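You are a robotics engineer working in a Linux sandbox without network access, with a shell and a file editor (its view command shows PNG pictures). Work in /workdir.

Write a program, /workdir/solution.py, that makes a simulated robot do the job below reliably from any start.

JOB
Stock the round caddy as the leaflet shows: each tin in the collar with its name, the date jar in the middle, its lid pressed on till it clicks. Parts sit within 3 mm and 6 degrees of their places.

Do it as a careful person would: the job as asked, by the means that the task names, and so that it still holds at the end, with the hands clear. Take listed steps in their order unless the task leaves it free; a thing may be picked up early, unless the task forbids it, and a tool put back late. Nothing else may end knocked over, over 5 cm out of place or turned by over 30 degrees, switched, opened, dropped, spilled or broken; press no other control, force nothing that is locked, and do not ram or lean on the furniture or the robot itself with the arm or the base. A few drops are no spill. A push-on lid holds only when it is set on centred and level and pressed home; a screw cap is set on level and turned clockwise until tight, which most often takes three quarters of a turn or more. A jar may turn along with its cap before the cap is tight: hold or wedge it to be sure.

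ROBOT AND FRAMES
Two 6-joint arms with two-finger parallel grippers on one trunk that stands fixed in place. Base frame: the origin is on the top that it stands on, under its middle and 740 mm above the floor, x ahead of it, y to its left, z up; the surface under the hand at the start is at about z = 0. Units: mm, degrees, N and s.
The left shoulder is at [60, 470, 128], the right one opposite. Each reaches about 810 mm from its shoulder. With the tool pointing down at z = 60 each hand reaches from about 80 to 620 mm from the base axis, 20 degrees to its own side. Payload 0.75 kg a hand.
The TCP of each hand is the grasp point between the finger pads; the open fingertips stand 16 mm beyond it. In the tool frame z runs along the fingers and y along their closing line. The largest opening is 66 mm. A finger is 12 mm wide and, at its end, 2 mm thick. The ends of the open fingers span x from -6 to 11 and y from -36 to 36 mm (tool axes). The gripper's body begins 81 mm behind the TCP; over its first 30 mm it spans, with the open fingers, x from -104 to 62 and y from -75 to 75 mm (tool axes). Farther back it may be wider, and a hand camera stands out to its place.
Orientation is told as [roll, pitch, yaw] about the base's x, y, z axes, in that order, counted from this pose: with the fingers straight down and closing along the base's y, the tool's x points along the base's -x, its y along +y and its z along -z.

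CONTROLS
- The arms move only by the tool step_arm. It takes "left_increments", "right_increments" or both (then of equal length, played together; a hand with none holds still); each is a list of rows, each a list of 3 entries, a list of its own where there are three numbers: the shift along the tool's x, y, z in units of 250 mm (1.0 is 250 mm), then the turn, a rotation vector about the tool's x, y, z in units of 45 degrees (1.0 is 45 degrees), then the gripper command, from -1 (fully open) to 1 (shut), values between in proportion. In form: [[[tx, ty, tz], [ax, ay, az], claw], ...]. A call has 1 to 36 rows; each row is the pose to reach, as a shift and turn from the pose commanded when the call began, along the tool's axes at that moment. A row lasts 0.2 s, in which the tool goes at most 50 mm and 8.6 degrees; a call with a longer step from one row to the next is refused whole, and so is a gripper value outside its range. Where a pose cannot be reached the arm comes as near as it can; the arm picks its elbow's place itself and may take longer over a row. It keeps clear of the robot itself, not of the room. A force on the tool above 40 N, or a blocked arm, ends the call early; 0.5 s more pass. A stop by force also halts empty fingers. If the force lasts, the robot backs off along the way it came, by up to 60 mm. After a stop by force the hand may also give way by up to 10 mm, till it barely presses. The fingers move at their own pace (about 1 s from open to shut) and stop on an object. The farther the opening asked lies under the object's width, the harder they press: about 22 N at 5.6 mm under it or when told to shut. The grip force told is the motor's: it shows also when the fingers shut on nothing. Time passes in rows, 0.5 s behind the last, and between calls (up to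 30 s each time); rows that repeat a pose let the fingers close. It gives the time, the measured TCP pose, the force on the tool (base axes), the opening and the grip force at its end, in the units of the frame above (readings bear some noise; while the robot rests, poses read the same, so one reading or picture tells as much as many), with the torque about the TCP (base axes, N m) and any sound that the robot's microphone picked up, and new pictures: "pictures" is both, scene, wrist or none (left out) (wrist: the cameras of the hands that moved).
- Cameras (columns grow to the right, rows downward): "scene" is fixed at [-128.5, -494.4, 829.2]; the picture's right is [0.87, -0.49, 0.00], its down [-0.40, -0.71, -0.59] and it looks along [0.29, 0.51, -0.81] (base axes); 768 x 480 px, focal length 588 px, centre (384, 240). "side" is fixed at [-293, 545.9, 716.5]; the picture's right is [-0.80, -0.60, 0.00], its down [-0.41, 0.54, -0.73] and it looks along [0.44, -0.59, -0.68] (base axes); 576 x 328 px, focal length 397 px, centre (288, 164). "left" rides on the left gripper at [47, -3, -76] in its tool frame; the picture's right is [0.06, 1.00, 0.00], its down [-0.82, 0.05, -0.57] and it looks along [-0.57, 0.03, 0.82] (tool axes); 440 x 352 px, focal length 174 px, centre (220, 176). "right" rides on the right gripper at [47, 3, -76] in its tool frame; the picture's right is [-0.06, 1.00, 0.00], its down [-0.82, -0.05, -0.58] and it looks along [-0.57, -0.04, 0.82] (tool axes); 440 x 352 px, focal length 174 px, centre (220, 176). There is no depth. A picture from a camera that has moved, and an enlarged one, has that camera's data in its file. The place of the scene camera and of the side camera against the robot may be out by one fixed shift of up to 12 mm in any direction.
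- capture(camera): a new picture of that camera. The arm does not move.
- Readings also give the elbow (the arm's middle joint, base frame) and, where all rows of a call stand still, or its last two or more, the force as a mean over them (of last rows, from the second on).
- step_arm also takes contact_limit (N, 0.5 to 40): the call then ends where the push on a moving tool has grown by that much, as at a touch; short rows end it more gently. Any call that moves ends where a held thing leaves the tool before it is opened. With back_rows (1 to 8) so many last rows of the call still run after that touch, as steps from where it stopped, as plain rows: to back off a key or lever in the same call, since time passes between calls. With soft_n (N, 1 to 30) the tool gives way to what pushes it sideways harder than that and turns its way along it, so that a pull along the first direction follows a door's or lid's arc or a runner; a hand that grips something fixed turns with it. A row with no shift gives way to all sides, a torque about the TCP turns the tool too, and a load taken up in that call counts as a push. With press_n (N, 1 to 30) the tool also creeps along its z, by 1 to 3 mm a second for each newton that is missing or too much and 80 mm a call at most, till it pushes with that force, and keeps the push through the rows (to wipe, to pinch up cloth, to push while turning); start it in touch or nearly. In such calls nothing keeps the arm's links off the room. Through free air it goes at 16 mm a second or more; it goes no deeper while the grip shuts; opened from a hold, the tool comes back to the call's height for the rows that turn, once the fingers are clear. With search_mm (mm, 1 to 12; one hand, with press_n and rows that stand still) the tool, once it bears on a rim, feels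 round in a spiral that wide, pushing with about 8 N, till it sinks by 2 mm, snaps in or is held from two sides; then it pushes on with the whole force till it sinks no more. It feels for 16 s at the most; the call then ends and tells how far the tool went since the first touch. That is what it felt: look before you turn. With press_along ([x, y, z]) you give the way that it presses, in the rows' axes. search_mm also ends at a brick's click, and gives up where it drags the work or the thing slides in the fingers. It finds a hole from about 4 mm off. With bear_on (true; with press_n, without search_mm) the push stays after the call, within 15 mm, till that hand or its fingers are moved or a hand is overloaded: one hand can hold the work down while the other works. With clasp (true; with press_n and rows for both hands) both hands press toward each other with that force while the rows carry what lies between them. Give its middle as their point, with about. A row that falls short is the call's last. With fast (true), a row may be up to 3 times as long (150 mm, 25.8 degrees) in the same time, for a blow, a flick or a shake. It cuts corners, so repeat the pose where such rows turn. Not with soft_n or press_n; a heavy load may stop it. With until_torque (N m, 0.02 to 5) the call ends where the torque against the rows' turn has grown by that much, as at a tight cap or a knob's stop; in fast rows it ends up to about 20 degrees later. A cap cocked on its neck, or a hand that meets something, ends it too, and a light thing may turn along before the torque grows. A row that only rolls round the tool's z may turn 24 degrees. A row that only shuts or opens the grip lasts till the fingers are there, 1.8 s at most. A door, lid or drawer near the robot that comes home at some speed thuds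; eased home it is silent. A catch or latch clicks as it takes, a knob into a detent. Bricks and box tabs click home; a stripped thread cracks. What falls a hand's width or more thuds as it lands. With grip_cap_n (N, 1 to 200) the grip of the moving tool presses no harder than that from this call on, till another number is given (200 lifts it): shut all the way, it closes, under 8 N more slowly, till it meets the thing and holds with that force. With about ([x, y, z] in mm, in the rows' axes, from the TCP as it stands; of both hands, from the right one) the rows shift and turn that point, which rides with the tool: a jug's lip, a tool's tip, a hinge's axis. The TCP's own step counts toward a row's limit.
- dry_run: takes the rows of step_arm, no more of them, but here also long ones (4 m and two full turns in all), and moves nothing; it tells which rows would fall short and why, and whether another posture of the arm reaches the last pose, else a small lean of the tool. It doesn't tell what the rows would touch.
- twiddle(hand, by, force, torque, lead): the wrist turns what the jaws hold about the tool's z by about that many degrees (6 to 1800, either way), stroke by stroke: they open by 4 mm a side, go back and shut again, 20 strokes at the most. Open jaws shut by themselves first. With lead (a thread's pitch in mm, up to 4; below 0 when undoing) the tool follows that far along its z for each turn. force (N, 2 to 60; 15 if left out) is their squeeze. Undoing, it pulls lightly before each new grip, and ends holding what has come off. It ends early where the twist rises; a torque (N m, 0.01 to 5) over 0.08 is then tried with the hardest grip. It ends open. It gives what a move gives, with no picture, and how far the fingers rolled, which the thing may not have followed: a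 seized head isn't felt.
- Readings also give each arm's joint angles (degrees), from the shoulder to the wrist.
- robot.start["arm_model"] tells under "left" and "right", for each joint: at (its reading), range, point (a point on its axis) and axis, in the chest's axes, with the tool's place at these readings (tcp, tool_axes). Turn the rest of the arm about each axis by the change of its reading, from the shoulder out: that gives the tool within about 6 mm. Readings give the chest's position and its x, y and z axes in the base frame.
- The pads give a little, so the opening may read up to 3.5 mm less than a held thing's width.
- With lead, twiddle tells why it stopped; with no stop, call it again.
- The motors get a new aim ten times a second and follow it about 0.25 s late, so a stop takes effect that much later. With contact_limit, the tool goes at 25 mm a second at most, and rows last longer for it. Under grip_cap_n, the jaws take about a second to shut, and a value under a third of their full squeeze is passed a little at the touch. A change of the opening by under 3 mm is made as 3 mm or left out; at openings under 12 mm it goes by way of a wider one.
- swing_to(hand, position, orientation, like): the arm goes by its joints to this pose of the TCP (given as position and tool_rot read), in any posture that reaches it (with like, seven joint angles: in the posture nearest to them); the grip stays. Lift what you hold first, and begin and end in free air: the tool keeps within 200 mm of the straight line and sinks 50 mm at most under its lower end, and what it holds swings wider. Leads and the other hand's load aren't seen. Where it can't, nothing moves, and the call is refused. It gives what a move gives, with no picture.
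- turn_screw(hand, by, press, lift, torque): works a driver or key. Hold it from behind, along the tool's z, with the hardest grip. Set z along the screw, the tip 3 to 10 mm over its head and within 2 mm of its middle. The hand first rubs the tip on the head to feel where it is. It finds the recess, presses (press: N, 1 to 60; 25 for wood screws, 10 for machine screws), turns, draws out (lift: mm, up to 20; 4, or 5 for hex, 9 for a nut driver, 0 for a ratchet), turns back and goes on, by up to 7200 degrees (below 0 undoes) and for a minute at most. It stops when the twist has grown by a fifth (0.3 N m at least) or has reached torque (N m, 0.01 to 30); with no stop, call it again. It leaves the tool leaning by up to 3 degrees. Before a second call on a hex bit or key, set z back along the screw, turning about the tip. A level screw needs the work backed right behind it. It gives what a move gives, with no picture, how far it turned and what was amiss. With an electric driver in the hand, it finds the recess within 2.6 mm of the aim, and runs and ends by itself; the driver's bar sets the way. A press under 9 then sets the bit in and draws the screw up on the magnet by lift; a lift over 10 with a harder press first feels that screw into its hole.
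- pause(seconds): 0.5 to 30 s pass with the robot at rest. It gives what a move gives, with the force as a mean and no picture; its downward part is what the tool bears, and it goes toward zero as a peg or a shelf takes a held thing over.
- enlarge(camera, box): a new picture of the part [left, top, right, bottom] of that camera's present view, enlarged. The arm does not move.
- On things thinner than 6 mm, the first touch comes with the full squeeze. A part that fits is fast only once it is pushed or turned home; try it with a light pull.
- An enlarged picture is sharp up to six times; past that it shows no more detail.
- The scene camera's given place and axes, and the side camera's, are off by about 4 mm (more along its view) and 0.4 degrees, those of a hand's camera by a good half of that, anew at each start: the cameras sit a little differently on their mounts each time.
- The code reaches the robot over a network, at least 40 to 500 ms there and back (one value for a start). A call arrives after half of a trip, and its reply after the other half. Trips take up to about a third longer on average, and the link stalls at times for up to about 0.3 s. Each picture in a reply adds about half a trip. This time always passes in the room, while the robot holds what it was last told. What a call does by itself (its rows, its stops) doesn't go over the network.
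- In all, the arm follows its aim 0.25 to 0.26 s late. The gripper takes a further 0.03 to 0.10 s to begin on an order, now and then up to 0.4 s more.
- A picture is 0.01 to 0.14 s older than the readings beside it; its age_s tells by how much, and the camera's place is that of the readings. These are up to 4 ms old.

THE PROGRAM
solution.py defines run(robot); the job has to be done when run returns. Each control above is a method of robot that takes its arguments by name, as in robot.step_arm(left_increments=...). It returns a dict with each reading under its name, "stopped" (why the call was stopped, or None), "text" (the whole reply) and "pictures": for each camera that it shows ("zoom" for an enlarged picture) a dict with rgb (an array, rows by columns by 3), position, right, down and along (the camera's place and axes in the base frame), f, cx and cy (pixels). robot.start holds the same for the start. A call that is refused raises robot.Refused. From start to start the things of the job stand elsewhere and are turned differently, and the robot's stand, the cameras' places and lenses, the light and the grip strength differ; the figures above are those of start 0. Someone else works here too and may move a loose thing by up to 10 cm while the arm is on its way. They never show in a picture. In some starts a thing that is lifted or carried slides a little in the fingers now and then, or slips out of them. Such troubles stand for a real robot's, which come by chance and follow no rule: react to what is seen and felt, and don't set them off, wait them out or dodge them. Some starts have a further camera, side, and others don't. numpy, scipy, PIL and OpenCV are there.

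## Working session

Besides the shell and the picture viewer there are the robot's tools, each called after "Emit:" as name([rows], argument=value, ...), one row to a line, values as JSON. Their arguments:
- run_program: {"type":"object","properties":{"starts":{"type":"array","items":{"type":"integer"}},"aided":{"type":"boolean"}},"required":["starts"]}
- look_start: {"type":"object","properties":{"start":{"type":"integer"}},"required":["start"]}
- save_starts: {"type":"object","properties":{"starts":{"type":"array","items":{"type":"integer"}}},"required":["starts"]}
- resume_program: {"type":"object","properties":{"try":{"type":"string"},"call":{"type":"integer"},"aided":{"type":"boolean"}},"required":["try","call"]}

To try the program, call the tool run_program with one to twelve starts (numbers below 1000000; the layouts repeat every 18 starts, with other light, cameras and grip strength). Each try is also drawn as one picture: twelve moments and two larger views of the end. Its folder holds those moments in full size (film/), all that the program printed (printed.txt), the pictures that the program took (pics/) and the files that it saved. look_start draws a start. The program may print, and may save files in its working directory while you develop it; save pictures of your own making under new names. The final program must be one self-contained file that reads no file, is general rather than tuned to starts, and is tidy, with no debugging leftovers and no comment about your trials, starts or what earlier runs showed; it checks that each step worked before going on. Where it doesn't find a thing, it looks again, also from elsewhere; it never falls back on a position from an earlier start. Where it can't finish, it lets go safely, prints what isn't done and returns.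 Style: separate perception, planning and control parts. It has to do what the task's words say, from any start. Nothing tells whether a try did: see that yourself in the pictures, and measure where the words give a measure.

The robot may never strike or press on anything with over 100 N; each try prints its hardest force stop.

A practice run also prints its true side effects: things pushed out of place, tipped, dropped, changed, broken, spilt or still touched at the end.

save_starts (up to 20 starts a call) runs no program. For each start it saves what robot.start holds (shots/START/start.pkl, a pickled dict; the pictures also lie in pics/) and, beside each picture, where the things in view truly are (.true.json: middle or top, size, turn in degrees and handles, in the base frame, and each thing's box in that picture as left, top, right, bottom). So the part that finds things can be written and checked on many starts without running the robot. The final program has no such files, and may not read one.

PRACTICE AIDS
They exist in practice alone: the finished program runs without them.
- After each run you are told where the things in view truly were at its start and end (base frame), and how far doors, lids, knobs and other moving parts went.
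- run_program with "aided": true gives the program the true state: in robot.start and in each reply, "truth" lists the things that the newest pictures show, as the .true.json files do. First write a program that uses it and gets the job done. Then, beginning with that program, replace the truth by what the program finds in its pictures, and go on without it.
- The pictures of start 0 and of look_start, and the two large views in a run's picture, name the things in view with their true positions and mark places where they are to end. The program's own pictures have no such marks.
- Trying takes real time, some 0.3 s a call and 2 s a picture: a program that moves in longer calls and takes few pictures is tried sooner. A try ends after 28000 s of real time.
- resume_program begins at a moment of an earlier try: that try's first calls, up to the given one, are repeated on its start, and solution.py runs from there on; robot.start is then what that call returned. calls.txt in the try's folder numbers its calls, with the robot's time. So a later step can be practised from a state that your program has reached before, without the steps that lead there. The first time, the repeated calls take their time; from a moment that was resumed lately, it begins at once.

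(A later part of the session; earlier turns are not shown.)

```bash
cd /workdir; cat src/30_kin.py src/34_plan.py
```

```text
# ======================================================================================
# Planning: the arms' kinematics and their calibration
# ======================================================================================

def told_pose(reply, side):
    turn = Rotation.from_euler("xyz", reply[side + "_tool_rot"], degrees=True).as_matrix()
    return Pose(turn @ TOOL_DOWN, reply[side + "_position"])


class Chain:
    """One arm: waist, shoulder, elbow and a wrist whose three axes meet."""

    def __init__(self, start, side):
        model = start["arm_model"][side]
        points, joints = np.array(model["point"], float), [0, 1, 3, 4, 5, 6]
        self.shoulder = np.array(start["chest position"], float) + points[1]
        self.upper, self.fore = norm(points[3] - points[1]), norm(points[5] - points[3])
        self.hand = norm(np.array(model["tcp"]) - points[5])
        out = np.cross(model["axis"][1], UP)
        self.crook = np.arctan2((points[3] - points[1]) @ out, (points[3] - points[1])[2]) - model["at"][1] * DEG
        self.low, self.high = np.array(model["range"], float)[joints].T * DEG

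    def forward(self, q):
        waist = rot_z(q[0])
        fore = waist @ rot_y(q[1] + q[2])
        tool = fore @ rot_z(q[3]) @ rot_y(q[4]) @ rot_z(q[5])
        elbow = self.shoulder + self.upper * waist @ rot_y(q[1] + self.crook)[:, 2]
        return Pose(tool, elbow + self.fore * fore[:, 2] + self.hand * tool[:, 2])

    def stretch(self, pose):
        """The wrist's distance from the shoulder as a share of the straight arm."""
        return norm(pose.p - self.hand * pose.axis - self.shoulder) / (self.upper + self.fore)

    def inverse(self, pose):
        """Joint angles with the elbow up; a pose that is too far gives the straight arm."""
        wrist = pose.p - self.hand * pose.axis - self.shoulder
        bend = np.arccos(np.clip((wrist @ wrist - self.upper ** 2 - self.fore ** 2)
                                 / (2 * self.upper * self.fore), -1, 1))
        waist = np.arctan2(wrist[1], wrist[0])
        upper = (np.arctan2(np.hypot(wrist[0], wrist[1]), wrist[2])
                 - np.arctan2(self.fore * np.sin(bend), self.upper + self.fore * np.cos(bend)))
        m = (rot_z(waist) @ rot_y(upper + bend)).T @ pose.R
        return np.array([waist, upper - self.crook, bend + self.crook, np.arctan2(m[1, 2], m[0, 2]),
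                         np.arccos(np.clip(m[2, 2], -1, 1)), np.arctan2(m[2, 1], -m[2, 0])])

    def jacobian(self, q):
        """Turn and shift of the tool for each joint."""
        pose = self.forward(q)
        return np.array([self.forward(q + d).minus(pose) for d in 1e-5 * np.eye(6)]).T / 1e-5

    def levers(self, q):
        """How hard gravity bears on each joint, as a share of the most it can."""
        fore = np.sin(q[1] + q[2])
        tool = -self.forward(q).axis @ heading(q[0])
        return np.array([0, 0.55 * np.sin(q[1] + self.crook) + 0.45 * fore - 0.1 * tool,
                         fore - 0.25 * tool, 0, -tool, 0])


@dataclass
class Shot:
    side: str
    q: np.ndarray
    opening: float
    picture: dict


class Calibration:
    """A Kalman filter for each arm's joint offsets and camera mount, and for the caddy's place.

    Every fit of the caddy in a hand's picture tells where that camera truly is.
    """
    ARM_SPREAD = np.r_[np.array([0.7, 1, 1, 3.5, 3.5, 3.5]) * DEG, [0.25 * DEG] * 3, [2.0] * 3]
    CADDY = slice(24, 27)

    def __init__(self, chains, mounts):
        self.chains, self.mounts = chains, mounts
        self.slots = {side: slice(12 * k, 12 * k + 12) for k, side in enumerate(chains)}
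        self.state = np.zeros(27)
        self.covariance = np.diag(np.r_[self.ARM_SPREAD, self.ARM_SPREAD, 1, 1, 1] ** 2)

    def offsets(self, side):
        return self.state[self.slots[side]][:6]

    def mount(self, side, state=None):
        own = (self.state if state is None else state)[self.slots[side]]
        return self.mounts[side].turned(rot_vec(own[6:9])).shifted(own[9:])

    def camera(self, side, q, state=None):
        offsets = (self.state if state is None else state)[self.slots[side]][:6]
        return self.chains[side].forward(q + offsets) @ self.mount(side, state)

    def view(self, shot, from_tool=False):
        """The shot at its calibrated place, in the base's or the tool's frame, with the fingers masked."""
        tool = self.chains[shot.side].forward(shot.q + self.offsets(shot.side))
        frame = tool.inverse() if from_tool else Pose()
        view = View(shot.picture, frame @ self.camera(shot.side, shot.q))
        for side in (-1, 1):
            view.cover((frame @ tool).to_world(finger_points(side, shot.opening)))
        return view

    def caddy(self, state=None):
        x, y, yaw = (self.state if state is None else state)[self.CADDY]
        return Pose(rot_z(yaw), (x, y, 0))

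    def reset_caddy(self, pose):
        self.state[self.CADDY] = pose.p[0], pose.p[1], pose.yaw
        self.covariance[self.CADDY, :] = self.covariance[:, self.CADDY] = 0
        self.loosen_caddy(25, 8 * DEG)

    def turn_caddy(self, angle):
        self.state[self.CADDY] += 0, 0, angle

    def loosen_caddy(self, shift, turn):
        self.covariance[self.CADDY, self.CADDY] += np.diag([shift, shift, turn]) ** 2

    def update(self, misfit, noise):
        state, nudges = self.state.copy(), 1e-5 * np.eye(len(self.state))
        for _ in range(3):
            error = misfit(state)
            slopes = np.array([misfit(state + nudge) - error for nudge in nudges]).T / 1e-5
            gain = self.covariance @ slopes.T @ np.linalg.inv(slopes @ self.covariance @ slopes.T + noise)
            state = self.state - gain @ (error + slopes @ (self.state - state))
        self.state, self.covariance = state, self.covariance - gain @ slopes @ self.covariance

    def learn(self, shot, camera, fit):
        """Takes in a fit of the caddy that was made with the camera believed at 'camera'."""
        seen = camera.inverse() @ fit.pose
        self.update(lambda state: (self.camera(shot.side, shot.q, state) @ seen).minus(self.caddy(state)),
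                    3 * fit.covariance + np.diag(spread(0.15, 0.15, 0.5, 0.5) ** 2))

    def learn_fingers(self, shots):
        """Takes in where one hand's shots show the middle between its fingers."""
        side, mount = shots[0].side, self.mount(shots[0].side)
        fit = refine([View(shot.picture, mount) for shot in shots], FingerGap(shots[0].opening), Pose(),
                     np.r_[[1 * DEG] * 3, 2, 3, 2], (5, 3, 2, 1.2, 0.8))
        if fit.support > 0.5:
            seen = mount.to_local(fit.pose.p)
            self.update(lambda state: self.mount(side, state).to_world(seen)[1:2], np.eye(1) * 0.25 ** 2)


def arm_frame(chain, pose):
    """A tool pose as its arm sees it: bearing, radius, height, lean (two numbers) and spin."""
    offset = pose.p - chain.shoulder
    bearing = np.arctan2(offset[1], offset[0])
    turn = rot_z(-bearing) @ pose.R
    lean = swing(-UP, turn[:, 2])
    spin = TOOL_DOWN @ lean.T @ turn
    return np.r_[bearing, np.hypot(offset[0], offset[1]), pose.p[2], vec_of(lean)[:2],
                 np.arctan2(spin[1, 0], spin[0, 0])]


def from_arm_frame(chain, values):
    bearing, radius, height, lean_x, lean_y, spin = values
    return Pose(rot_z(bearing) @ rot_vec([lean_x, lean_y, 0]) @ TOOL_DOWN @ rot_z(spin),
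                chain.shoulder * [1, 1, 0] + radius * heading(bearing) + height * UP)


# ======================================================================================
# Planning: clearance, grasps and routes
# ======================================================================================

FARTHEST = 0.972  # of the straight arm; beyond it the joints' friction reads as a large force
LOOK_BACK, NEAR_BACK = 75.0, 34.0
IMPOSSIBLE = 1000.0


class Room:
    """What is known to stand where."""

    def __init__(self, chains, calibration):
        self.calibration = calibration
        self.leaflet = None
        self.bare_spots = np.zeros((0, 3))
        self.parts = {}      # name: pose
        self.seated = set()  # names of the parts that are in their places
        # The pole and the arms' feet, with the berth that the robot gives them.
        self.fixed = [Cylinder(Pose(), 48.0, 0, 110), Cylinder(Pose(p=(-25, 0, 0)), 45.0, 0, 400)]
        for chain in chains.values():
            foot = Pose(p=chain.shoulder * [1, 1, 0])
            self.fixed += [Cylinder(foot, radius, 0, high) for radius, high in ((114, 36), (104, 95), (95, 250))]

    @property
    def caddy(self):
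        return self.calibration.caddy()

    def seat(self, name, caddy=None):
        """Where the part belongs."""
        return Pose(p=(caddy or self.caddy).to_world(SEATS[name].p))

    def mark_seated(self, name):
        self.seated.add(name)
        self.parts.pop(name, None)

    def other_parts(self, *but):
        """The solids of all parts but these."""
        return [solid for name in LEAFLET_ORDER if name not in but and (name in self.seated or name in self.parts)
                for solid in SHAPES[name].solids(self.seat(name) if name in self.seated else self.parts[name])]

    def solids(self, but=None):
        """All that stands in the way, except for one part."""
        caddy = [Cylinder(self.caddy, PLATE_RADIUS, 0, PLATE_TOP), Cylinder(self.caddy, COLLAR_RING + 29, 0, COLLAR_TOP)]
        return self.fixed + [self.leaflet] * bool(self.leaflet) + caddy + self.other_parts(but)


def clearances(solids, poses, body, floor=0.0):
    """For each pose, how far the body's points stay from the solids and the floor."""
    points = np.array([pose.to_world(body) for pose in poses], np.float32)
    gaps = points[..., 2].min(1) - floor
    origins = np.array([pose.p for pose in poses])
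    for solid in solids:
        near = solid.distance(origins) < 190
        if near.any():
            gaps[near] = np.minimum(gaps[near], solid.distance(points[near]).min(1))
    return gaps


def within_reach(chain, pose, farthest=FARTHEST):
    """The pose, leaned outward if the arm is too short or the wrist cannot bend enough."""
    across = unit(np.cross(pose.p - chain.shoulder, UP))
    for lean in range(61):
        leaned = pose.turned(rot_vec(across * lean * DEG))
        if chain.stretch(leaned) <= farthest and chain.inverse(leaned)[4] < chain.high[4] - 6 * DEG:
            break
    return leaned


def nearest_side(chains, point):
    return min(chains, key=lambda side: norm(chains[side].shoulder - point))


def posture_cost(chain, pose, beyond):
    """How awkward a pose is for an arm that also has to reach the pose beyond it."""
    q = chain.inverse(pose)
    if (max(chain.stretch(pose), chain.stretch(beyond)) > FARTHEST or q[4] < 22 * DEG or abs(q[3]) > 75 * DEG
            or min((q - chain.low).min(), (chain.high - q).min()) < 9 * DEG):
        return IMPOSSIBLE
    return 35 * max(chain.stretch(pose) - 0.91, 0) + 0.3 * q[5] ** 2 + 0.5 * q[3] ** 2


def gap_cost(gaps):
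    return np.where(gaps > -1, np.maximum(9 - gaps, 0) ** 2 / 8, IMPOSSIBLE)


def grasp_on(shape, tilt, back):
    """The tool's pose in the part's frame, tilted about the fingers' closing line and drawn back."""
    height = shape.height / 2 + (shape.grip_height - shape.height / 2) * np.clip(1.6 * np.cos(tilt), -1, 1)
    return backed(Pose(rot_y(tilt) @ TOOL_DOWN, height * UP), back)


def grasps(shape, part, target):
    """The (cost, grasp) pairs under which the tool points downward at both poses, cheapest first."""
    leans = np.array([part.lean, target.lean]) / DEG
    most = round(shape.most_tilt / DEG)
    options = [(((abs(tilt) - leans[1]) / 16) ** 2 + (tilt > 0) + back / 3, grasp_on(shape, tilt * DEG, back))
               for tilt in range(-most, most + 1, 10) if np.abs(abs(tilt) - leans).max() <= 56
               for back in ((5, 12) if part.lean > FALLEN else (0,))]
    return sorted(options, key=lambda option: option[0])


def rests(shape, spot):
    """Ways to leave a part on a spot: upright, or on its side."""
    return [Pose(p=spot)] + [shape.resting(axis, spot, 0) for axis in around(6)]


def backed(pose, distance):
    return pose.shifted(-distance * pose.axis)


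def tool_for(tool, hold, target):
    """The tool's pose, turned as little as may be, that has the held part at the target."""
    part = tool @ hold
    return tool.turned(swing(part.axis, target.axis), about=part.p).shifted(target.p - part.p)


def squared(hold):
    """A part's pose in the tool's frame, once the pads have centred it and turned it parallel to them."""
    level = np.array([1.0, 0.0, 1.0])
    return Pose(swing(hold.axis, hold.axis * level) @ hold.R, hold.p * level)


def open_for(shape):
    return min(shape.grip_width + 20, FULL_OPENING)


def loosened(shape):
    return shape.grip_width + 6


@dataclass
class Move:
    """One arm takes a part to a target, which is its seat or a spot to leave it for another grasp."""
    cost: float
    side: str = ""
    tool: Pose = None  # at the grasp
    hold: Pose = None  # the part in the tool's frame
    target: Pose = None
    final: bool = False


class Planner:
    """Chooses the arm, the grasp and the hand's turn for a part."""
    DETOUR = 5.0  # the cost of setting a part down and taking it anew

    def __init__(self, chains, room):
        self.chains, self.room = chains, room
        self.shunned = []  # tool poses that have not worked out

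    def best_spin(self, chain, solids, part, grasp, opening, way_out):
        """The cheapest (cost, tool pose) of this grasp spun about the part, with the hand's way out."""
        poses = [Pose(part.R @ rot_z(spin * DEG), part.p) @ grasp for spin in np.arange(0, 360, 7.5)]
        costs = np.array([posture_cost(chain, pose, way_out(pose, 1)) for pose in poses])
        able = np.nonzero(costs < IMPOSSIBLE)[0]
        if len(able):
            path = [way_out(poses[k], share) for k in able for share in (0, 0.33, 0.67, 1)]
            costs[able] += gap_cost(clearances(solids, path, hand_points(opening)).reshape(-1, 4).min(1))
        for failed in self.shunned:
            if norm(failed.p - poses[0].p) < 25:
                costs[able] += [4.0 * (norm(poses[k].minus(failed)[:3]) < 18 * DEG) for k in able]
        return costs.min(), poses[costs.argmin()]

    def best_pick(self, chain, solids, shape, part, grasp):
        return self.best_spin(chain, solids, part, grasp, open_for(shape),
                              lambda pose, share: backed(pose, 40 * share))

    def best_put(self, chain, solids, shape, target, grasp):
        return self.best_spin(chain, solids, target, grasp, loosened(shape),
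                              lambda pose, share: pose.shifted(42 * share * UP))

    def best_move(self, solids, shape, part, target):
        best = Move(IMPOSSIBLE)
        for side, chain in self.chains.items():
            if max(norm((pose.p - chain.shoulder)[:2]) for pose in (part, target)) > 720:
                continue
            for cost, grasp in grasps(shape, part, target):
                if cost < best.cost:
                    pick_cost, tool = self.best_pick(chain, solids, shape, part, grasp)
                    if cost + pick_cost < best.cost:
                        cost += pick_cost + self.best_put(chain, solids, shape, target, grasp)[0]
                        best = min(best, Move(cost, side, tool, grasp.inverse(), target), key=lambda move: move.cost)
        return best

    def plan_move(self, name):
        """Straight to the seat if that goes well, else by way of a bare spot; a fallen part is stood up there."""
        shape, part, seat = SHAPES[name], self.room.parts[name], self.room.seat(name)
        solids, fallen = self.room.solids(but=name), part.lean > FALLEN
        best = self.best_move(solids, shape, part, seat)
        best.cost, best.final = best.cost + 30 * fallen, True
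        ends = [(self.chains[nearest_side(self.chains, end.p)], end.p) for end in (part, seat)]
        for spot in self.bare_spots(solids, ends) if best.cost > self.DETOUR + 1 else ():
            for rest in rests(shape, spot)[:None if fallen else 1]:
                move = self.best_move(solids, shape, part, rest)
                if move.cost + self.DETOUR < best.cost:
                    onward = self.best_move(solids, shape, rest, Pose(p=spot) if rest.lean > FALLEN else seat).cost
                    move.cost += self.DETOUR + (self.DETOUR + min(onward, 100) if rest.lean > FALLEN else onward)
                    best = min(best, move, key=lambda option: option.cost)
        if best.cost >= IMPOSSIBLE:
            raise Trouble(f"there is no way to take the {name}")
        return best

    def plan_rest(self, chain, tool, shape, hold):
        """Where and how to leave a held part that cannot go to its seat as it is held."""
        solids = self.room.solids()
        options = [(self.best_put(chain, solids, shape, rest, hold.inverse())[0] + 50 * (rest.lean > FALLEN), rest)
                   for spot in self.bare_spots(solids, [(chain, tool.p)]) for rest in rests(shape, spot)]
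        cost, rest = min(options, key=lambda option: option[0], default=(IMPOSSIBLE, None))
        if cost >= IMPOSSIBLE:
            raise Trouble("there is no bare spot within reach")
        return rest

    def bare_spots(self, solids, ends):
        """Roomy spots that lie near each of these (arm, place) pairs."""
        spots = self.room.bare_spots
        room = nearest(solids, spots + 15 * UP)
        costs = 6 * np.maximum(85 - room, 0) + np.where(room < 42, np.inf, 0)
        for chain, place in ends:
            costs += 3 * np.maximum(np.linalg.norm((spots - chain.shoulder)[:, :2], axis=1) - 480, 0)
            costs += 0.3 * np.linalg.norm(spots - place, axis=1)
        chosen = []
        while len(chosen) < 3 and np.isfinite(costs).any():
            chosen.append(spots[costs.argmin()])
            costs[np.linalg.norm(spots - chosen[-1], axis=1) < 70] = np.inf
        return chosen


def low_course(chain, solids, start, goal, step=12.0):
    """Level points from start to goal that go round high things, so that a carried part stays near the table."""
    xs, ys = np.arange(0, 720, step), np.arange(-660, 660, step)
    cells = np.stack([*np.meshgrid(xs, ys), np.zeros((len(ys), len(xs)))], -1)
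    away = np.linalg.norm((cells - chain.shoulder)[..., :2], axis=2)
    costs = 1 + 0.05 * np.maximum(np.maximum(away - 560, 190 - away), 0)
    for height in range(45, 200, 15):
        costs += 1.5 * (nearest(solids, cells + height * UP) < 52)
    index, costs = np.arange(costs.size).reshape(costs.shape), costs.ravel()
    inner = index[2:-2, 2:-2].ravel()
    links = [(np.hypot(dx, dy) * (costs[inner] + costs[inner + dy * len(xs) + dx]), inner, inner + dy * len(xs) + dx)
             for dx in range(-2, 3) for dy in range(-2, 3) if np.gcd(dx, dy) == 1]
    weights, tails, heads = map(np.concatenate, zip(*links))
    first, last = (np.linalg.norm((cells - end)[..., :2], axis=2).argmin() for end in (start, goal))
    before = dijkstra(sparse.csr_matrix((weights, (tails, heads)), (costs.size,) * 2), False, last, True)[1]
    track = [before[first]]
    while track[-1] >= 0 and track[-1] != last:
        track.append(before[track[-1]])
    points = np.vstack([start, cells.reshape(-1, 3)[track[:-1]], goal]) * [1, 1, 0]
    points[1:-1] = (points[:-2] + points[1:-1] + points[2:]) / 3
    return points


def stepped(chain, start, goal, course, step_mm):
    """Values in the arm's frame from start to goal at even steps, along the level course if one is given."""
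    ends = np.array([arm_frame(chain, start), arm_frame(chain, goal)])
    line = np.linspace(*ends, 2 if course is None else len(course))
    if course is not None:
        line[:, :2] = [arm_frame(chain, Pose(TOOL_DOWN, point))[:2] for point in course]
    change = np.abs(np.diff(line, axis=0))
    way = np.r_[0, np.cumsum(np.hypot(change[:, 0] * np.maximum(line[1:, 1], line[:-1, 1]), change[:, 1]) + 1e-6)]
    line[:, 2:] = ends[0, 2:] + np.outer(way / way[-1], ends[1, 2:] - ends[0, 2:])
    turn = np.abs(ends[1] - ends[0])
    count = int(max(way[-1] / step_mm, (norm(turn[3:5]) + change[:, 0].sum() + turn[5]) / (7 * DEG))) + 1
    return np.stack([np.interp(np.linspace(0, way[-1], count + 1), way, column) for column in line.T], 1)


def raised(chain, solids, line, body, margin):
    """The line at the heights that keep the body clear, without short dips; and how many steps are not clear."""
    rises, heights, faults = np.arange(0, 200, 6.0), [], 0
    for values in line:
        poses = [within_reach(chain, from_arm_frame(chain, values).shifted(rise * UP)) for rise in rises]
        gaps = clearances(solids, poses, body, BOARD_TOP)
        heights.append(values[2] + rises[(gaps >= min(margin, gaps.max() - 3)).argmax()])
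        faults += gaps.max() < margin
    heights = ndimage.grey_closing(ndimage.maximum_filter1d(heights, 3), 5, mode="nearest")
    return np.c_[line[:, :2], heights, line[:, 3:]], faults


def plan_route(chain, solids, start, goal, body, loaded, margin=15.0, step_mm=24.0):
    """Poses from start to goal: straight up, across no higher than need be, and straight down."""
    courses = [None] + ([low_course(chain, solids, start.p, goal.p)] if loaded else [])
    lines = [raised(chain, solids, stepped(chain, start, goal, course, step_mm), body, margin) for course in courses]
    line = min(lines, key=lambda option: (option[1], ((option[0][:, 2] / 60) ** 4).sum()))[0]
    stops = [arm_frame(chain, start), *line, arm_frame(chain, goal)]
    path = []
    for a, b in zip(stops, stops[1:]):
        path += list(np.linspace(a, b, int(abs(b[2] - a[2]) / (0.7 * step_mm)) + 2)[1:])
    path[-1:] = [path[-1] + share * (path[-2] - path[-1]) for share in (0.4, 0.12, 0)]
    return [within_reach(chain, from_arm_frame(chain, values)) for values in path]
```

```bash
cd /workdir; cat src/40_arm.py src/50_rig.py
```

```text
# ======================================================================================
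# Control: moving a soft arm
# ======================================================================================

class Lag:
    """Learns by how much each joint stays off its command: a sag, and friction against its motion."""
    SCATTER = np.array([0.05, 0.12, 0.15, 0.12, 0.1, 0.12]) * DEG

    def __init__(self):
        # For each joint: sag, sag per gravity lever, friction, friction per gravity lever.
        self.terms = np.array([[0, 0, 0.16, 0], [0, 1.2, 0.5, 0.8], [0, 0, 0.4, 0],
                               [0, 0, 0.08, 0], [0, 0, 0.2, 0], [0, 0, 0.14, 0]]) * DEG
        doubt = np.array([[0.1, 0, 0.04, 0], [0.5, 0.6, 0.3, 0.3], [0.3, 0.3, 0.12, 0.05],
                          [0.15, 0, 0.05, 0], [0.2, 0.2, 0.06, 0.03], [0.15, 0, 0.05, 0]]) * DEG
        self.covariance = np.array([np.diag(row ** 2) for row in doubt])

    @staticmethod
    def factors(levers, ways):
        return np.stack([np.ones(6), levers, -ways, -ways * np.abs(levers)], 1)

    def expected(self, levers, ways):
        return (self.terms * self.factors(levers, ways)).sum(1)

    def learn(self, levers, ways, lag, joints, travel):
        drift = 0.3 + 1.0 * min(travel, 1.0)
        for j in np.nonzero(joints)[0]:
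            row, covariance = self.factors(levers, ways)[j], self.covariance[j]
            covariance += np.diag([1, 0, 0.1, 0]) ** 2 * (drift * self.SCATTER[j]) ** 2
            gain = covariance @ row / (row @ covariance @ row + self.SCATTER[j] ** 2)
            self.terms[j] += gain * np.clip(lag[j] - row @ self.terms[j], -1.2 * DEG, 1.2 * DEG)
            covariance -= np.outer(gain, row @ covariance)


class Arm:
    """Drives one arm to true poses: joint offsets, sag and friction are made up for in the commands."""
    ROW_MM, ROW_TURN, MAX_ROWS = 46.0, 8.0 * DEG, 36
    HELD_UP_MM = 16.0

    def __init__(self, robot, side, chain, calibration):
        self.robot, self.side, self.chain, self.calibration = robot, side, chain, calibration
        self.lag = Lag()
        self.claw = -1.0
        self.sounds = []
        self.take_in(robot.start)
        self.command = told_pose(robot.start, side)

    def take_in(self, reply):
        self.reply = reply
        self.q = self.chain.inverse(told_pose(reply, self.side))
        self.opening = float(reply[self.side + "_gripper_width"])
        if reply.get("heard"):
            self.sounds.append(str(reply["heard"]))

    @property
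    def pose(self):
        return self.chain.forward(self.q + self.calibration.offsets(self.side))

    def joints_for(self, pose):
        return self.chain.inverse(pose) - self.calibration.offsets(self.side)

    def aim(self, q, ways):
        """The command under which the joints come to q when they move these ways (0: at rest)."""
        return q - self.lag.expected(self.chain.levers(q), ways)

    def swing_to(self, pose):
        """Goes to a pose by the robot's own absolute move, which also makes the command known again."""
        command = self.chain.forward(self.aim(self.joints_for(pose), np.zeros(6)))
        angles = Rotation.from_matrix(command.R @ TOOL_DOWN).as_euler("xyz", degrees=True)
        self.command = command
        self.call(self.robot.swing_to, hand=self.side, position=command.p.tolist(), orientation=angles.tolist())

    def play(self, commands, **options):
        """Plays commanded poses, one row each."""
        for first in range(0, len(commands), self.MAX_ROWS):
            batch = commands[first:first + self.MAX_ROWS]
            steps = [self.command.inverse() @ pose for pose in batch]
            rows = [[(s.p / 250).tolist(), (vec_of(s.R) / (45 * DEG)).tolist(), self.claw] for s in steps]
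            self.command = batch[-1]
            self.call(self.robot.step_arm, **{self.side + "_increments": rows}, **options)

    def call(self, control, **arguments):
        """Calls on the robot; a call that is refused, stopped or falls short is a trouble."""
        try:
            self.take_in(control(**arguments))
            fault = self.reply["stopped"] or "out of reach" * ("out of reach" in self.reply["text"])
        except self.robot.Refused as refusal:
            fault = f"refused: {refusal}"
        if fault:
            self.command = told_pose(self.reply, self.side)
            raise Trouble(f"the {self.side} arm did not finish its move ({fault})")

    def send(self, aims):
        """Plays joint commands, one row each unless they lie too far apart."""
        commands = [self.command]
        for aim in aims:
            last = commands[-1]
            step = self.chain.forward(aim).minus(last)
            count = int(max(norm(step[:3]) / self.ROW_TURN, norm(step[3:]) / self.ROW_MM)) + 1
            commands += [last.turned(rot_vec(step[:3] * k / count)).shifted(step[3:] * k / count)
                         for k in range(1, count + 1)]
        self.play(commands[1:])

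    def follow(self, path, free=True):
        """Moves through true poses, a row each, and comes to rest with no friction bearing on the joints."""
        joints = [self.q] + [self.joints_for(pose) for pose in path]
        moving = np.abs(np.array(joints) - self.q).max(0) > 0.03 * DEG
        ways, turned_at, aims = np.zeros(6), self.q.copy(), []
        for before, q in zip(joints, joints[1:]):
            ahead = moving * np.where(np.abs(q - before) > 1e-5, np.sign(q - before), ways)
            turned_at = np.where(ahead != ways, before, turned_at)
            ways = ahead
            if not aims:
                aims.append(self.aim(before, 0.9 * ways))
            aims.append(self.aim(q, ways))
        goal, driven = joints[-1], aims[-1]
        self.send(aims + [driven] * 3 + [self.aim(goal, 0 * ways)])
        if free:
            if norm((path[-1].p - self.pose.p) * [1, 1, 0.6]) > self.HELD_UP_MM:
                raise Trouble(f"something holds the {self.side} arm up")
            moved = (ways != 0) & (ways * (self.q - turned_at) > 0.08 * DEG)
            self.lag.learn(self.chain.levers(self.q), ways, self.q - driven, moved, np.abs(goal - joints[0]).max())

    def move_straight(self, goal, step_mm=8.0, free=True):
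        start = self.pose
        step = goal.minus(start)
        count = int(max(norm(step[3:]) / step_mm, norm(step[:3]) / (min(0.5 * step_mm, 6) * DEG))) + 1
        self.follow([start.turned(rot_vec(step[:3] * k / count)).shifted(step[3:] * k / count)
                     for k in range(1, count + 1)], free)

    def reach(self, goal, step_mm=8.0, within_mm=1.2):
        """Moves straight through free air, and again till the readings show the goal."""
        for _ in range(4):
            miss = goal.minus(self.pose)
            if norm(miss * [40, 40, 10, 1, 1, 0.5]) < within_mm:
                break
            self.move_straight(goal, step_mm)

    def relax(self):
        """Takes off whatever push the hand exerts, and leaves it where it is."""
        self.send([self.aim(self.q, np.zeros(6))] * 2)

    def press(self, most_n=35.0, step_mm=3.0):
        """Pushes straight down, harder step by step, till something snaps home."""
        for _ in range(24):
            if self.heard_snap or self.reply[self.side + "_force"][2] > most_n:
                break
            self.play([self.command.shifted(-step_mm * UP)] * 2)

    @property
    def heard_snap(self):
        return any(word in sound for sound in self.sounds for word in ("snap", "click"))

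    def set_opening(self, opening):
        claw = float(np.clip(1 - 2 * opening / FULL_OPENING, -1, 1))
        if claw != self.claw:
            self.claw = claw
            self.play([self.command] * 3)

    def shoot(self):
        """A picture from the hand's camera, with the readings that go with it."""
        self.play([self.command], pictures="wrist")
        return Shot(self.side, self.q, self.opening, self.reply["pictures"][self.side])

SIDES = {"left": -1, "right": 1}  # the way each arm's bearing counts toward the middle
PARKED = (-15, 230, 215)
NEAREST_RADIUS = 175


@dataclass
class Load:
    """A part in the fingers."""
    name: str
    move: Move
    taken: Pose  # the part in the tool's frame, as it was taken
    hold: Pose   # and as it was last seen
    troubles: int = 0

    @property
    def shape(self):
        return SHAPES[self.name]


class Rig:
    """Both arms, of which one works at a time while the other one is parked."""

    def __init__(self, robot):
        self.robot, start = robot, robot.start
        self.chains = {side: Chain(start, side) for side in SIDES}
        mounts = {side: told_pose(start, side).inverse() @ camera_pose(start["pictures"][side]) for side in SIDES}
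        self.calibration = Calibration(self.chains, mounts)
        self.arms = {side: Arm(robot, side, self.chains[side], self.calibration) for side in SIDES}
        self.room = Room(self.chains, self.calibration)
        self.arm = None
        self.load = None

    def station(self, bearing, radius, height, lean_x=0, lean_y=0, spin=0, extra_spin=0):
        """A pose for the working hand from its inward bearing, radius, height, lean and spin (degrees).

        It is drawn in toward the shoulder as far as it takes to be clear of things.
        """
        chain, turns = self.arm.chain, np.array([lean_x, lean_y, spin + extra_spin]) * DEG
        poses = [within_reach(chain, from_arm_frame(chain, [SIDES[self.arm.side] * bearing * DEG, out, height, *turns]))
                 for out in np.linspace(radius, NEAREST_RADIUS, 16)]
        gaps = clearances(self.room.solids(), poses, hand_points(FULL_OPENING))
        return poses[(gaps >= min(20, gaps.max() - 3)).argmax()]

    def bearing_of(self, point):
        """Inward bearing (degrees) and radius of a point, from the working arm's shoulder."""
        bearing, radius = arm_frame(self.arm.chain, Pose(TOOL_DOWN, point))[:2]
        return SIDES[self.arm.side] * bearing / DEG, radius

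    def travel(self, goal):
        arm, load, body = self.arm, self.load, hand_points(self.arm.opening)
        body = np.vstack([body, load.hold.to_world(load.shape.skin) if load else body[body[:, 2] > 0] + [0, 0, 9]])
        arm.follow(plan_route(arm.chain, self.room.solids(), arm.pose, goal, body, bool(load)))

    def rise(self, height, step_mm=6.0, free=True):
        self.arm.move_straight(within_reach(self.arm.chain, self.arm.pose.shifted(height * UP)), step_mm, free)

    def use(self, side):
        """Turns to the arm of this side, once the other one is out of its way."""
        if self.arm and self.arm.side != side:
            self.park()
        self.arm = self.arms[side]
        return self.arm

    def park(self):
        self.travel(self.station(*PARKED))

    def park_both(self):
        for self.arm in self.arms.values():
            self.arm.swing_to(self.arm.pose.shifted(10 * UP))
            self.park()

    def note_released(self, pose):
        self.room.parts[self.load.name], self.load = pose, None

    def get_clear(self):
        """Frees the hand from where a move has failed, and notes whether its load is gone."""
        arm = self.arm
        if self.load and abs(arm.opening + 1.5 - self.load.shape.grip_width) > 6:
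            self.note_released(arm.pose @ self.load.hold)
        if self.load:
            self.load.troubles += 1
        elif arm.opening > 10:
            arm.set_opening(max(arm.opening + 6, FULL_OPENING * (1 - arm.claw) / 2))
        clear = arm.pose.shifted(20 * UP) if self.load else backed(arm.pose, 40)
        with suppress(Trouble):
            arm.move_straight(within_reach(arm.chain, clear), free=False)
        arm.swing_to(within_reach(arm.chain, arm.pose.shifted(8 * UP), 0.95))
        if not self.load:
            arm.set_opening(FULL_OPENING)
```

```bash
cd /workdir; cat src/52_scout.py src/54_job.py
```

```text
# ======================================================================================
# Control: looking
# ======================================================================================

# Inward bearing (degrees), radius, height and lean of the hand for looking the table over.
SURVEY = [(bearing, radius, 215, 0, 8) for bearing, radius in
          ((62, 420), (40, 440), (15, 400), (12, 290), (45, 300), (76, 290), (78, 175), (38, 175), (-4, 175))]
TABLE_HALF = (360, 600)


class Scout:
    """Takes the pictures that perception needs, and keeps the room's model up to date."""

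    def __init__(self, rig):
        self.rig, self.room, self.calibration = rig, rig.room, rig.calibration
        self.searches = Counter()
        self.extra_spins = itertools.cycle((0, 35, -35))
        self.extra_spin = next(self.extra_spins)

    def change_viewpoints(self):
        self.extra_spin = next(self.extra_spins)

    def look_from(self, stations):
        shots = []
        for values in stations:
            self.rig.travel(self.rig.station(*values, extra_spin=self.extra_spin))
            shots.append(self.rig.arm.shoot())
        return shots

    def views(self, shots):
        return [self.calibration.view(shot) for shot in shots]

    def sides(self):
        """Turns to both arms, beginning with the working one."""
        for side in sorted(SIDES, key=lambda side: side != self.rig.arm.side):
            yield self.rig.use(side)

    # ---- the caddy ----

    def sights_of_table(self):
        """Views of the table, from the fixed cameras first, each with how far (degrees) it may be turned."""
        robot = self.rig.robot
        names = [name for name in ("scene", "side") if name in robot.start["pictures"]]
        yield from ((View(robot.start["pictures"][name]), 0) for name in names)
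        yield from ((View(robot.capture(camera=name)["pictures"][name]), 0) for name in names)
        for _ in self.sides():
            yield from ((self.views(self.look_from([station]))[0], 5) for station in SURVEY[:3])

    def locate_caddy(self):
        for view, doubt_deg in self.sights_of_table():
            fit = find_caddy(view, doubt_deg)
            if fit:
                return self.calibration.reset_caddy(fit.pose)
        raise Trouble("the caddy is nowhere to be seen")

    def caddy_stations(self):
        (bearing, away), aside = self.rig.bearing_of(self.room.caddy.p), 6 * SIDES[self.rig.arm.side]
        return [(bearing, min(away - 70, 500), 190), (bearing - aside, min(away - 30, 515), 170, 0, 0, -50),
                (bearing + aside, min(away - 30, 515), 170, 0, 0, 50), (bearing, min(away - 90, 560), 165, 0, -20),
                (bearing, min(away - 10, 470), 180, 12, 12)]

    def calibrate(self):
        """Looks at the caddy from several postures, which tells where the hand truly is."""
        shots, fits = [], 0
        for station in 2 * self.caddy_stations():
            shots += self.look_from([station])
            view = self.calibration.view(shots[-1])
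            doubts = (16, 0, (-3, 0, 3)) if fits else (40, 5, range(-9, 10, 3))
            fit = track_caddy(view, CaddyShape(), self.room.caddy, *doubts)
            if fit:
                self.calibration.learn(shots[-1], view.pose, fit)
                fits += 1
            if len(shots) >= 5 and fits >= 4:
                return shots
        raise Trouble(f"the {self.rig.arm.side} hand's camera does not make out the caddy")

    def face_caddy(self, views):
        """Settles by the red dot which collar is which."""
        turns = [round(wrap(pose.yaw - self.room.caddy.yaw) / (45 * DEG)) % 8
                 for pose in (face_red_dot(view, self.room.caddy) for view in views) if pose]
        if turns:
            self.calibration.turn_caddy(np.bincount(turns).argmax() * 45 * DEG)
        return bool(turns)

    def check_caddy(self, shot, hiders):
        """The caddy's pose as this shot from close by shows it."""
        view, shape = self.calibration.view(shot), CaddyShape(self.room.seated)
        start = scan([view], shape, [self.room.caddy], level_grid(6, 1.0), 1.0, hiders)[0][1]
        fit = refine([view], shape, start, spread(0.4, 0.6, 3, 1.5), (2.5, 2, 1.5, 1.2, 1), hiders)
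        if fit.support < 0.45 or fit.count < 30:
            raise Trouble("the caddy is not where it was")
        self.calibration.loosen_caddy(0.7, 0.2 * DEG)
        self.calibration.learn(shot, view.pose, fit)
        return self.calibration.camera(shot.side, shot.q) @ view.pose.inverse() @ fit.pose

    def follow_caddy(self):
        """Looks whether the caddy has been moved, and where to."""
        for station in self.caddy_stations():
            shot, = self.look_from([station])
            view = self.calibration.view(shot)
            fit = track_caddy(view, CaddyShape(self.room.seated), self.room.caddy, 110, 0, range(-21, 22, 3))
            if fit:
                if norm(fit.pose.minus(self.room.caddy) * [0, 0, COLLAR_RING, 1, 1, 0]) > 5:
                    self.calibration.reset_caddy(fit.pose)
                    self.calibration.learn(shot, view.pose, fit)
                    self.face_caddy(self.views(self.look_from(self.caddy_stations())))
                return
        raise Trouble("the caddy is nowhere to be seen")

    # ---- the table as a whole ----

    def get_bearings(self):
        """Finds the caddy, the leaflet, the parts and the bare spots, and calibrates both arms on the way."""
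        self.locate_caddy()
        shots = []
        for _ in self.sides():
            shots += self.calibrate() + self.look_from(SURVEY)
            self.calibration.learn_fingers(shots[-len(SURVEY):])
        views = self.views(shots)
        if not self.face_caddy(views):
            raise Trouble("the caddy's red dot is nowhere to be seen")
        self.room.leaflet = find_leaflet(views, self.room.caddy)
        self.room.bare_spots = bare_table(views, self.room.fixed)
        self.note_parts(views, WORK_CENTRE, TABLE_HALF)

    # ---- the parts ----

    def note_parts(self, views, centre, half, lost=None):
        """Takes down where the views show loose parts; the lost one may have fallen over, or onto the caddy."""
        room = self.room
        loose = [name for name in LEAFLET_ORDER if name not in room.seated]
        fallen = lost and sight_fallen(views, lost, centre, half, room.caddy, room.fixed + room.other_parts(lost))
        taken = [Cylinder(room.caddy, PLATE_RADIUS, 0, 130)] + room.fixed
        room.parts.update(find_parts(views, centre, half, loose, taken, room.parts, fallen or ()))

    def stations_round(self, place):
        bearing, radius = self.rig.bearing_of(place)
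        aside = 85 / max(radius, 200) / DEG
        return [(np.clip(bearing + turn, -25, 95), np.clip(radius + out, NEAREST_RADIUS, 500), 205, 0, 8)
                for turn, out in ((0, 20), (-aside, -50), (0, -130), (aside, -50))]

    def search(self, name):
        """Looks for a part round where it was last, and over the whole table if that keeps failing."""
        last, views = self.room.parts.pop(name, None), []
        self.searches[name] += 1
        if last and self.searches[name] % 3:
            self.rig.use(nearest_side(self.rig.chains, last.p))
            views += self.views(self.look_from(self.stations_round(last.p)))
            self.note_parts(views, last.p, (200, 200), name)
        if name not in self.room.parts:
            for _ in self.sides():
                views += self.views(self.look_from(SURVEY))
            self.note_parts(views, WORK_CENTRE, TABLE_HALF, name)
        if name not in self.room.parts:
            raise Trouble(f"the {name} is nowhere to be seen")

    def confirm(self, name, doubt_mm):
        """Sees to it that a loose part is still where it was noted, and takes its place down more exactly."""
        shape, pose, views = SHAPES[name], self.room.parts[name], self.views([self.rig.arm.shoot()])
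        poses, lean_deg = ([pose, turned_over(shape, pose)], 3.0) if pose.lean > FALLEN else ([pose], 1.0)
        found = sight(views, shape, poses, doubt_mm, self.room.other_parts(name), lean_deg)
        if found is None or found.mismatch(name) > WORST_MISMATCH + 1:
            raise Trouble(f"the {name} is not where it was")
        self.room.parts[name] = stood_up(shape, found.pose)

    def check_hold(self, shot):
        load = self.rig.load
        found = find_in_hand(self.calibration.view(shot, from_tool=True), load.shape,
                             [load.taken, load.hold], -UP @ self.rig.arm.pose.R)
        if found.agreement < 0.28 or shot.opening < load.shape.grip_width - 12:
            raise Trouble(f"the {load.name} does not sit between the fingers")
        load.hold = found.pose

    def sight_seated(self, name, shots, seat):
        others = self.room.other_parts(name, JAR if name == LID else name)
        return sight(self.views(shots), SHAPES[name], [seat], 5, others, least=0.33)

    def check_seated(self, name):
        """Sees to it that a part that has just been let go sits in its seat."""
        shape, shot = SHAPES[name], self.rig.arm.shoot()
        seat = self.room.seat(name, self.check_caddy(shot, shape.solids(self.room.seat(name))))
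        found = self.sight_seated(name, [shot], seat)
        if not (found and sits_at(shape, found.pose, seat)):
            raise Trouble(f"the {name} is not seen in its place")

    def inspect(self):
        """Looks the stocked caddy over from above, and searches for what is not seen in its seat."""
        room = self.room
        self.follow_caddy()
        shots = self.look_from(self.caddy_stations())
        shown = room.seated - {JAR} if LID in room.seated else room.seated
        missed = [name for name in shown if not self.sight_seated(name, shots, room.seat(name))]
        room.seated.difference_update(missed)
        room.parts.update({name: room.seat(name) for name in missed})
        for name in missed:
            self.search(name)


# ======================================================================================
# Control: the job
# ======================================================================================

# Where a part is offered to its seat, one after the other, while it stays standing on the rim.
# x points to the arm's shoulder: a soft arm drifts a little outward as it goes down.
OFFERS = np.vstack([np.zeros(3), 1.5 * around(4), 3.0 * around(8)]) + [0.8, 0, 0]


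class Job:
    """Picks each part up and seats it, and looks again after whatever did not work out."""
    TRIES, INSPECTIONS = 14, 3

    def __init__(self, robot):
        self.rig = Rig(robot)
        self.room, self.scout = self.rig.room, Scout(self.rig)
        self.planner = Planner(self.rig.chains, self.room)
        self.lid_clicked = self.upset = False

    # ---- picking up ----

    def approach(self, name):
        """Brings the open hand before the part, and plans anew if from there it is seen to lie otherwise."""
        for _ in range(3):
            move, noted = self.planner.plan_move(name), self.room.parts[name]
            arm = self.rig.use(move.side)
            arm.set_opening(open_for(SHAPES[name]))
            self.rig.travel(within_reach(arm.chain, backed(move.tool, LOOK_BACK)))
            self.scout.confirm(name, 9)
            if angle_between(noted.axis, self.room.parts[name].axis) < 20 * DEG:
                return move
        raise Trouble(f"it is unclear how the {name} lies")

    def close_in(self, name, move):
        """Centres the open fingers just before the part; gives the pose for the grasp."""
        def grasp():
            return tool_for(move.tool, move.hold, self.room.parts[name])

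        arm = self.rig.arm
        for _ in range(3):
            arm.reach(backed(grasp(), NEAR_BACK), within_mm=1.6)
            self.scout.confirm(name, 5)
            if angle_between(grasp().axis, move.tool.axis) > 30 * DEG:
                raise Trouble(f"it is unclear how the {name} lies")
            if norm(arm.pose.to_local(grasp().p)[:2] * [0.5, 1]) < 1.5:
                break
        return grasp()

    def pick_up(self, name):
        move = self.approach(name)
        grasp, arm = self.close_in(name, move), self.rig.arm
        self.planner.shunned.append(grasp)
        arm.move_straight(grasp, 5, free=False)
        if norm(arm.pose.p - grasp.p) > 7:
            raise Trouble(f"the fingers do not get round the {name}")
        arm.set_opening(0)
        if abs(arm.opening + 1.5 - SHAPES[name].grip_width) > 4:
            raise Trouble(f"the fingers did not shut on the {name}")
        self.planner.shunned.pop()
        hold = squared(arm.pose.inverse() @ self.room.parts.pop(name))
        self.rig.load = Load(name, move, hold, hold)
        self.rig.rise(18, 5)

    # ---- putting down ----

    def carry_to(self, target, height):
        arm, load = self.rig.arm, self.rig.load
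        cost, tool = self.planner.best_put(arm.chain, self.room.solids(), load.shape, target, load.hold.inverse())
        if cost >= IMPOSSIBLE:
            raise Trouble(f"there is no way to put the {load.name} down")
        self.rig.travel(tool.shifted(height * UP))

    def line_up(self, offset):
        """Brings the held part upright to this offset from its seat; gives the seat."""
        arm, load = self.rig.arm, self.rig.load
        for _ in range(7):
            shot = arm.shoot()
            self.scout.check_hold(shot)
            seat = self.room.seat(load.name, self.scout.check_caddy(shot, load.shape.solids(arm.pose @ load.hold)))
            part = arm.pose @ load.hold
            miss = part.p - seat.p - offset
            if norm(miss[:2]) < 0.8 and abs(miss[2]) < 2.5 and part.lean < 1.2 * DEG:
                break
            arm.reach(tool_for(arm.pose, load.hold, seat.shifted(offset)), 4, 0.6)
        return seat

    def lower_onto(self, target):
        """Lowers the held part till it stands; gives how far it stays over the target."""
        arm, hold = self.rig.arm, self.rig.load.hold
        arm.move_straight(tool_for(arm.pose, hold, target.shifted(-2 * UP)), 3, free=False)
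        return (arm.pose @ hold).p[2] - target.p[2]

    def let_go(self, target):
        arm, shape = self.rig.arm, self.rig.load.shape
        arm.relax()
        self.rig.note_released(target)
        arm.set_opening(loosened(shape))
        self.rig.rise(42, 7)

    def set_aside(self, rest):
        arm, load = self.rig.arm, self.rig.load
        self.carry_to(rest, 16)
        arm.reach(tool_for(arm.pose, load.hold, rest.shifted(8 * UP)), 4)
        if self.lower_onto(rest) > 12:
            raise Trouble(f"something is in the way of the {load.name}")
        self.let_go(rest)

    def unload(self):
        """Leaves the load on a bare spot or, if that keeps failing, lowers it onto whatever is under it."""
        arm, load, height = self.rig.arm, self.rig.load, np.inf
        if load.troubles < 5:
            return self.set_aside(self.planner.plan_rest(arm.chain, arm.pose, load.shape, load.hold))
        while arm.pose.p[2] < height - 3:
            height = arm.pose.p[2]
            self.rig.rise(-8, 4, free=False)
        self.let_go(arm.pose @ load.hold)

    def offer(self, offset, depth):
        """Lowers the load at this offset from its seat, and presses if it is the lid; gives whether it went home."""
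        arm = self.rig.arm
        seat = self.line_up(offset + (depth + 6) * UP)
        arm.sounds.clear()
        home = self.lower_onto(seat.shifted(offset)) < 6
        if home and self.rig.load.name == LID:
            arm.press()
            home = self.lid_clicked = arm.heard_snap
        if not home:
            arm.relax()
            self.rig.rise(seat.p[2] + depth + 6 - (arm.pose @ self.rig.load.hold).p[2], 4, free=False)
        return home

    def seat_load(self):
        name, arm = self.rig.load.name, self.rig.arm
        depth = LID_PLUG if name == LID else COLLAR_TOP - PLATE_TOP
        self.carry_to(self.room.seat(name), depth + 16)
        inward = rot_z(arm.q[0] + np.pi)
        if not any(self.offer(inward @ offset, depth) for offset in OFFERS):
            self.rig.load.troubles += 1
            raise Trouble(f"the {name} does not go down into its place")
        self.let_go(self.room.seat(name))
        self.scout.check_seated(name)
        self.room.mark_seated(name)

    # ---- the whole job ----

    @property
    def pending(self):
        return [name for name in LEAFLET_ORDER if name not in self.room.seated]

    def survey(self):
        self.rig.park_both()
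        self.scout.get_bearings()

    def advance(self, name):
        """Takes a part one move farther: to its seat, or to a spot from which it can get there."""
        rig, room = self.rig, self.room
        if rig.load and rig.load.troubles > 1:
            self.unload()
        if not rig.load:
            if self.upset or name not in room.parts:
                self.scout.follow_caddy()
                self.scout.search(name)
            if sits_at(SHAPES[name], room.parts[name], room.seat(name)) and (name != LID or self.lid_clicked):
                return room.mark_seated(name)
            self.pick_up(name)
        self.scout.check_hold(rig.arm.shoot())
        if rig.load.move.final:
            self.seat_load()
        else:
            self.set_aside(rig.load.move.target)

    def withdraw(self):
        if self.rig.load:
            self.unload()
        self.rig.park()

    def persist(self, step, done=lambda: True):
        """Repeats a step till it is done; after a trouble the hand is freed and looks from elsewhere."""
        for _ in range(self.TRIES):
            try:
                if self.upset:
                    self.rig.get_clear()
                    self.scout.change_viewpoints()
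                step()
                self.upset = False
                if done():
                    return
            except Trouble as trouble:
                print(f"Looking again: {trouble}.")
                self.upset = True
        raise Trouble("trying again does not help")

    def stock(self, name):
        self.persist(lambda: self.advance(name), lambda: name in self.room.seated)

    def carry_out(self):
        self.persist(self.survey)
        for _ in range(self.INSPECTIONS):
            if self.pending:
                for name in self.pending:
                    self.stock(name)
                self.persist(self.scout.inspect)


def run(robot):
    job = Job(robot)
    for phase in (job.carry_out, lambda: job.persist(job.withdraw)):
        try:
            phase()
        except Trouble as trouble:
            print(f"Giving up: {trouble}.")
    print(f"Not done: {', '.join(job.pending)} not in place." if job.pending else "The caddy is stocked.")
```

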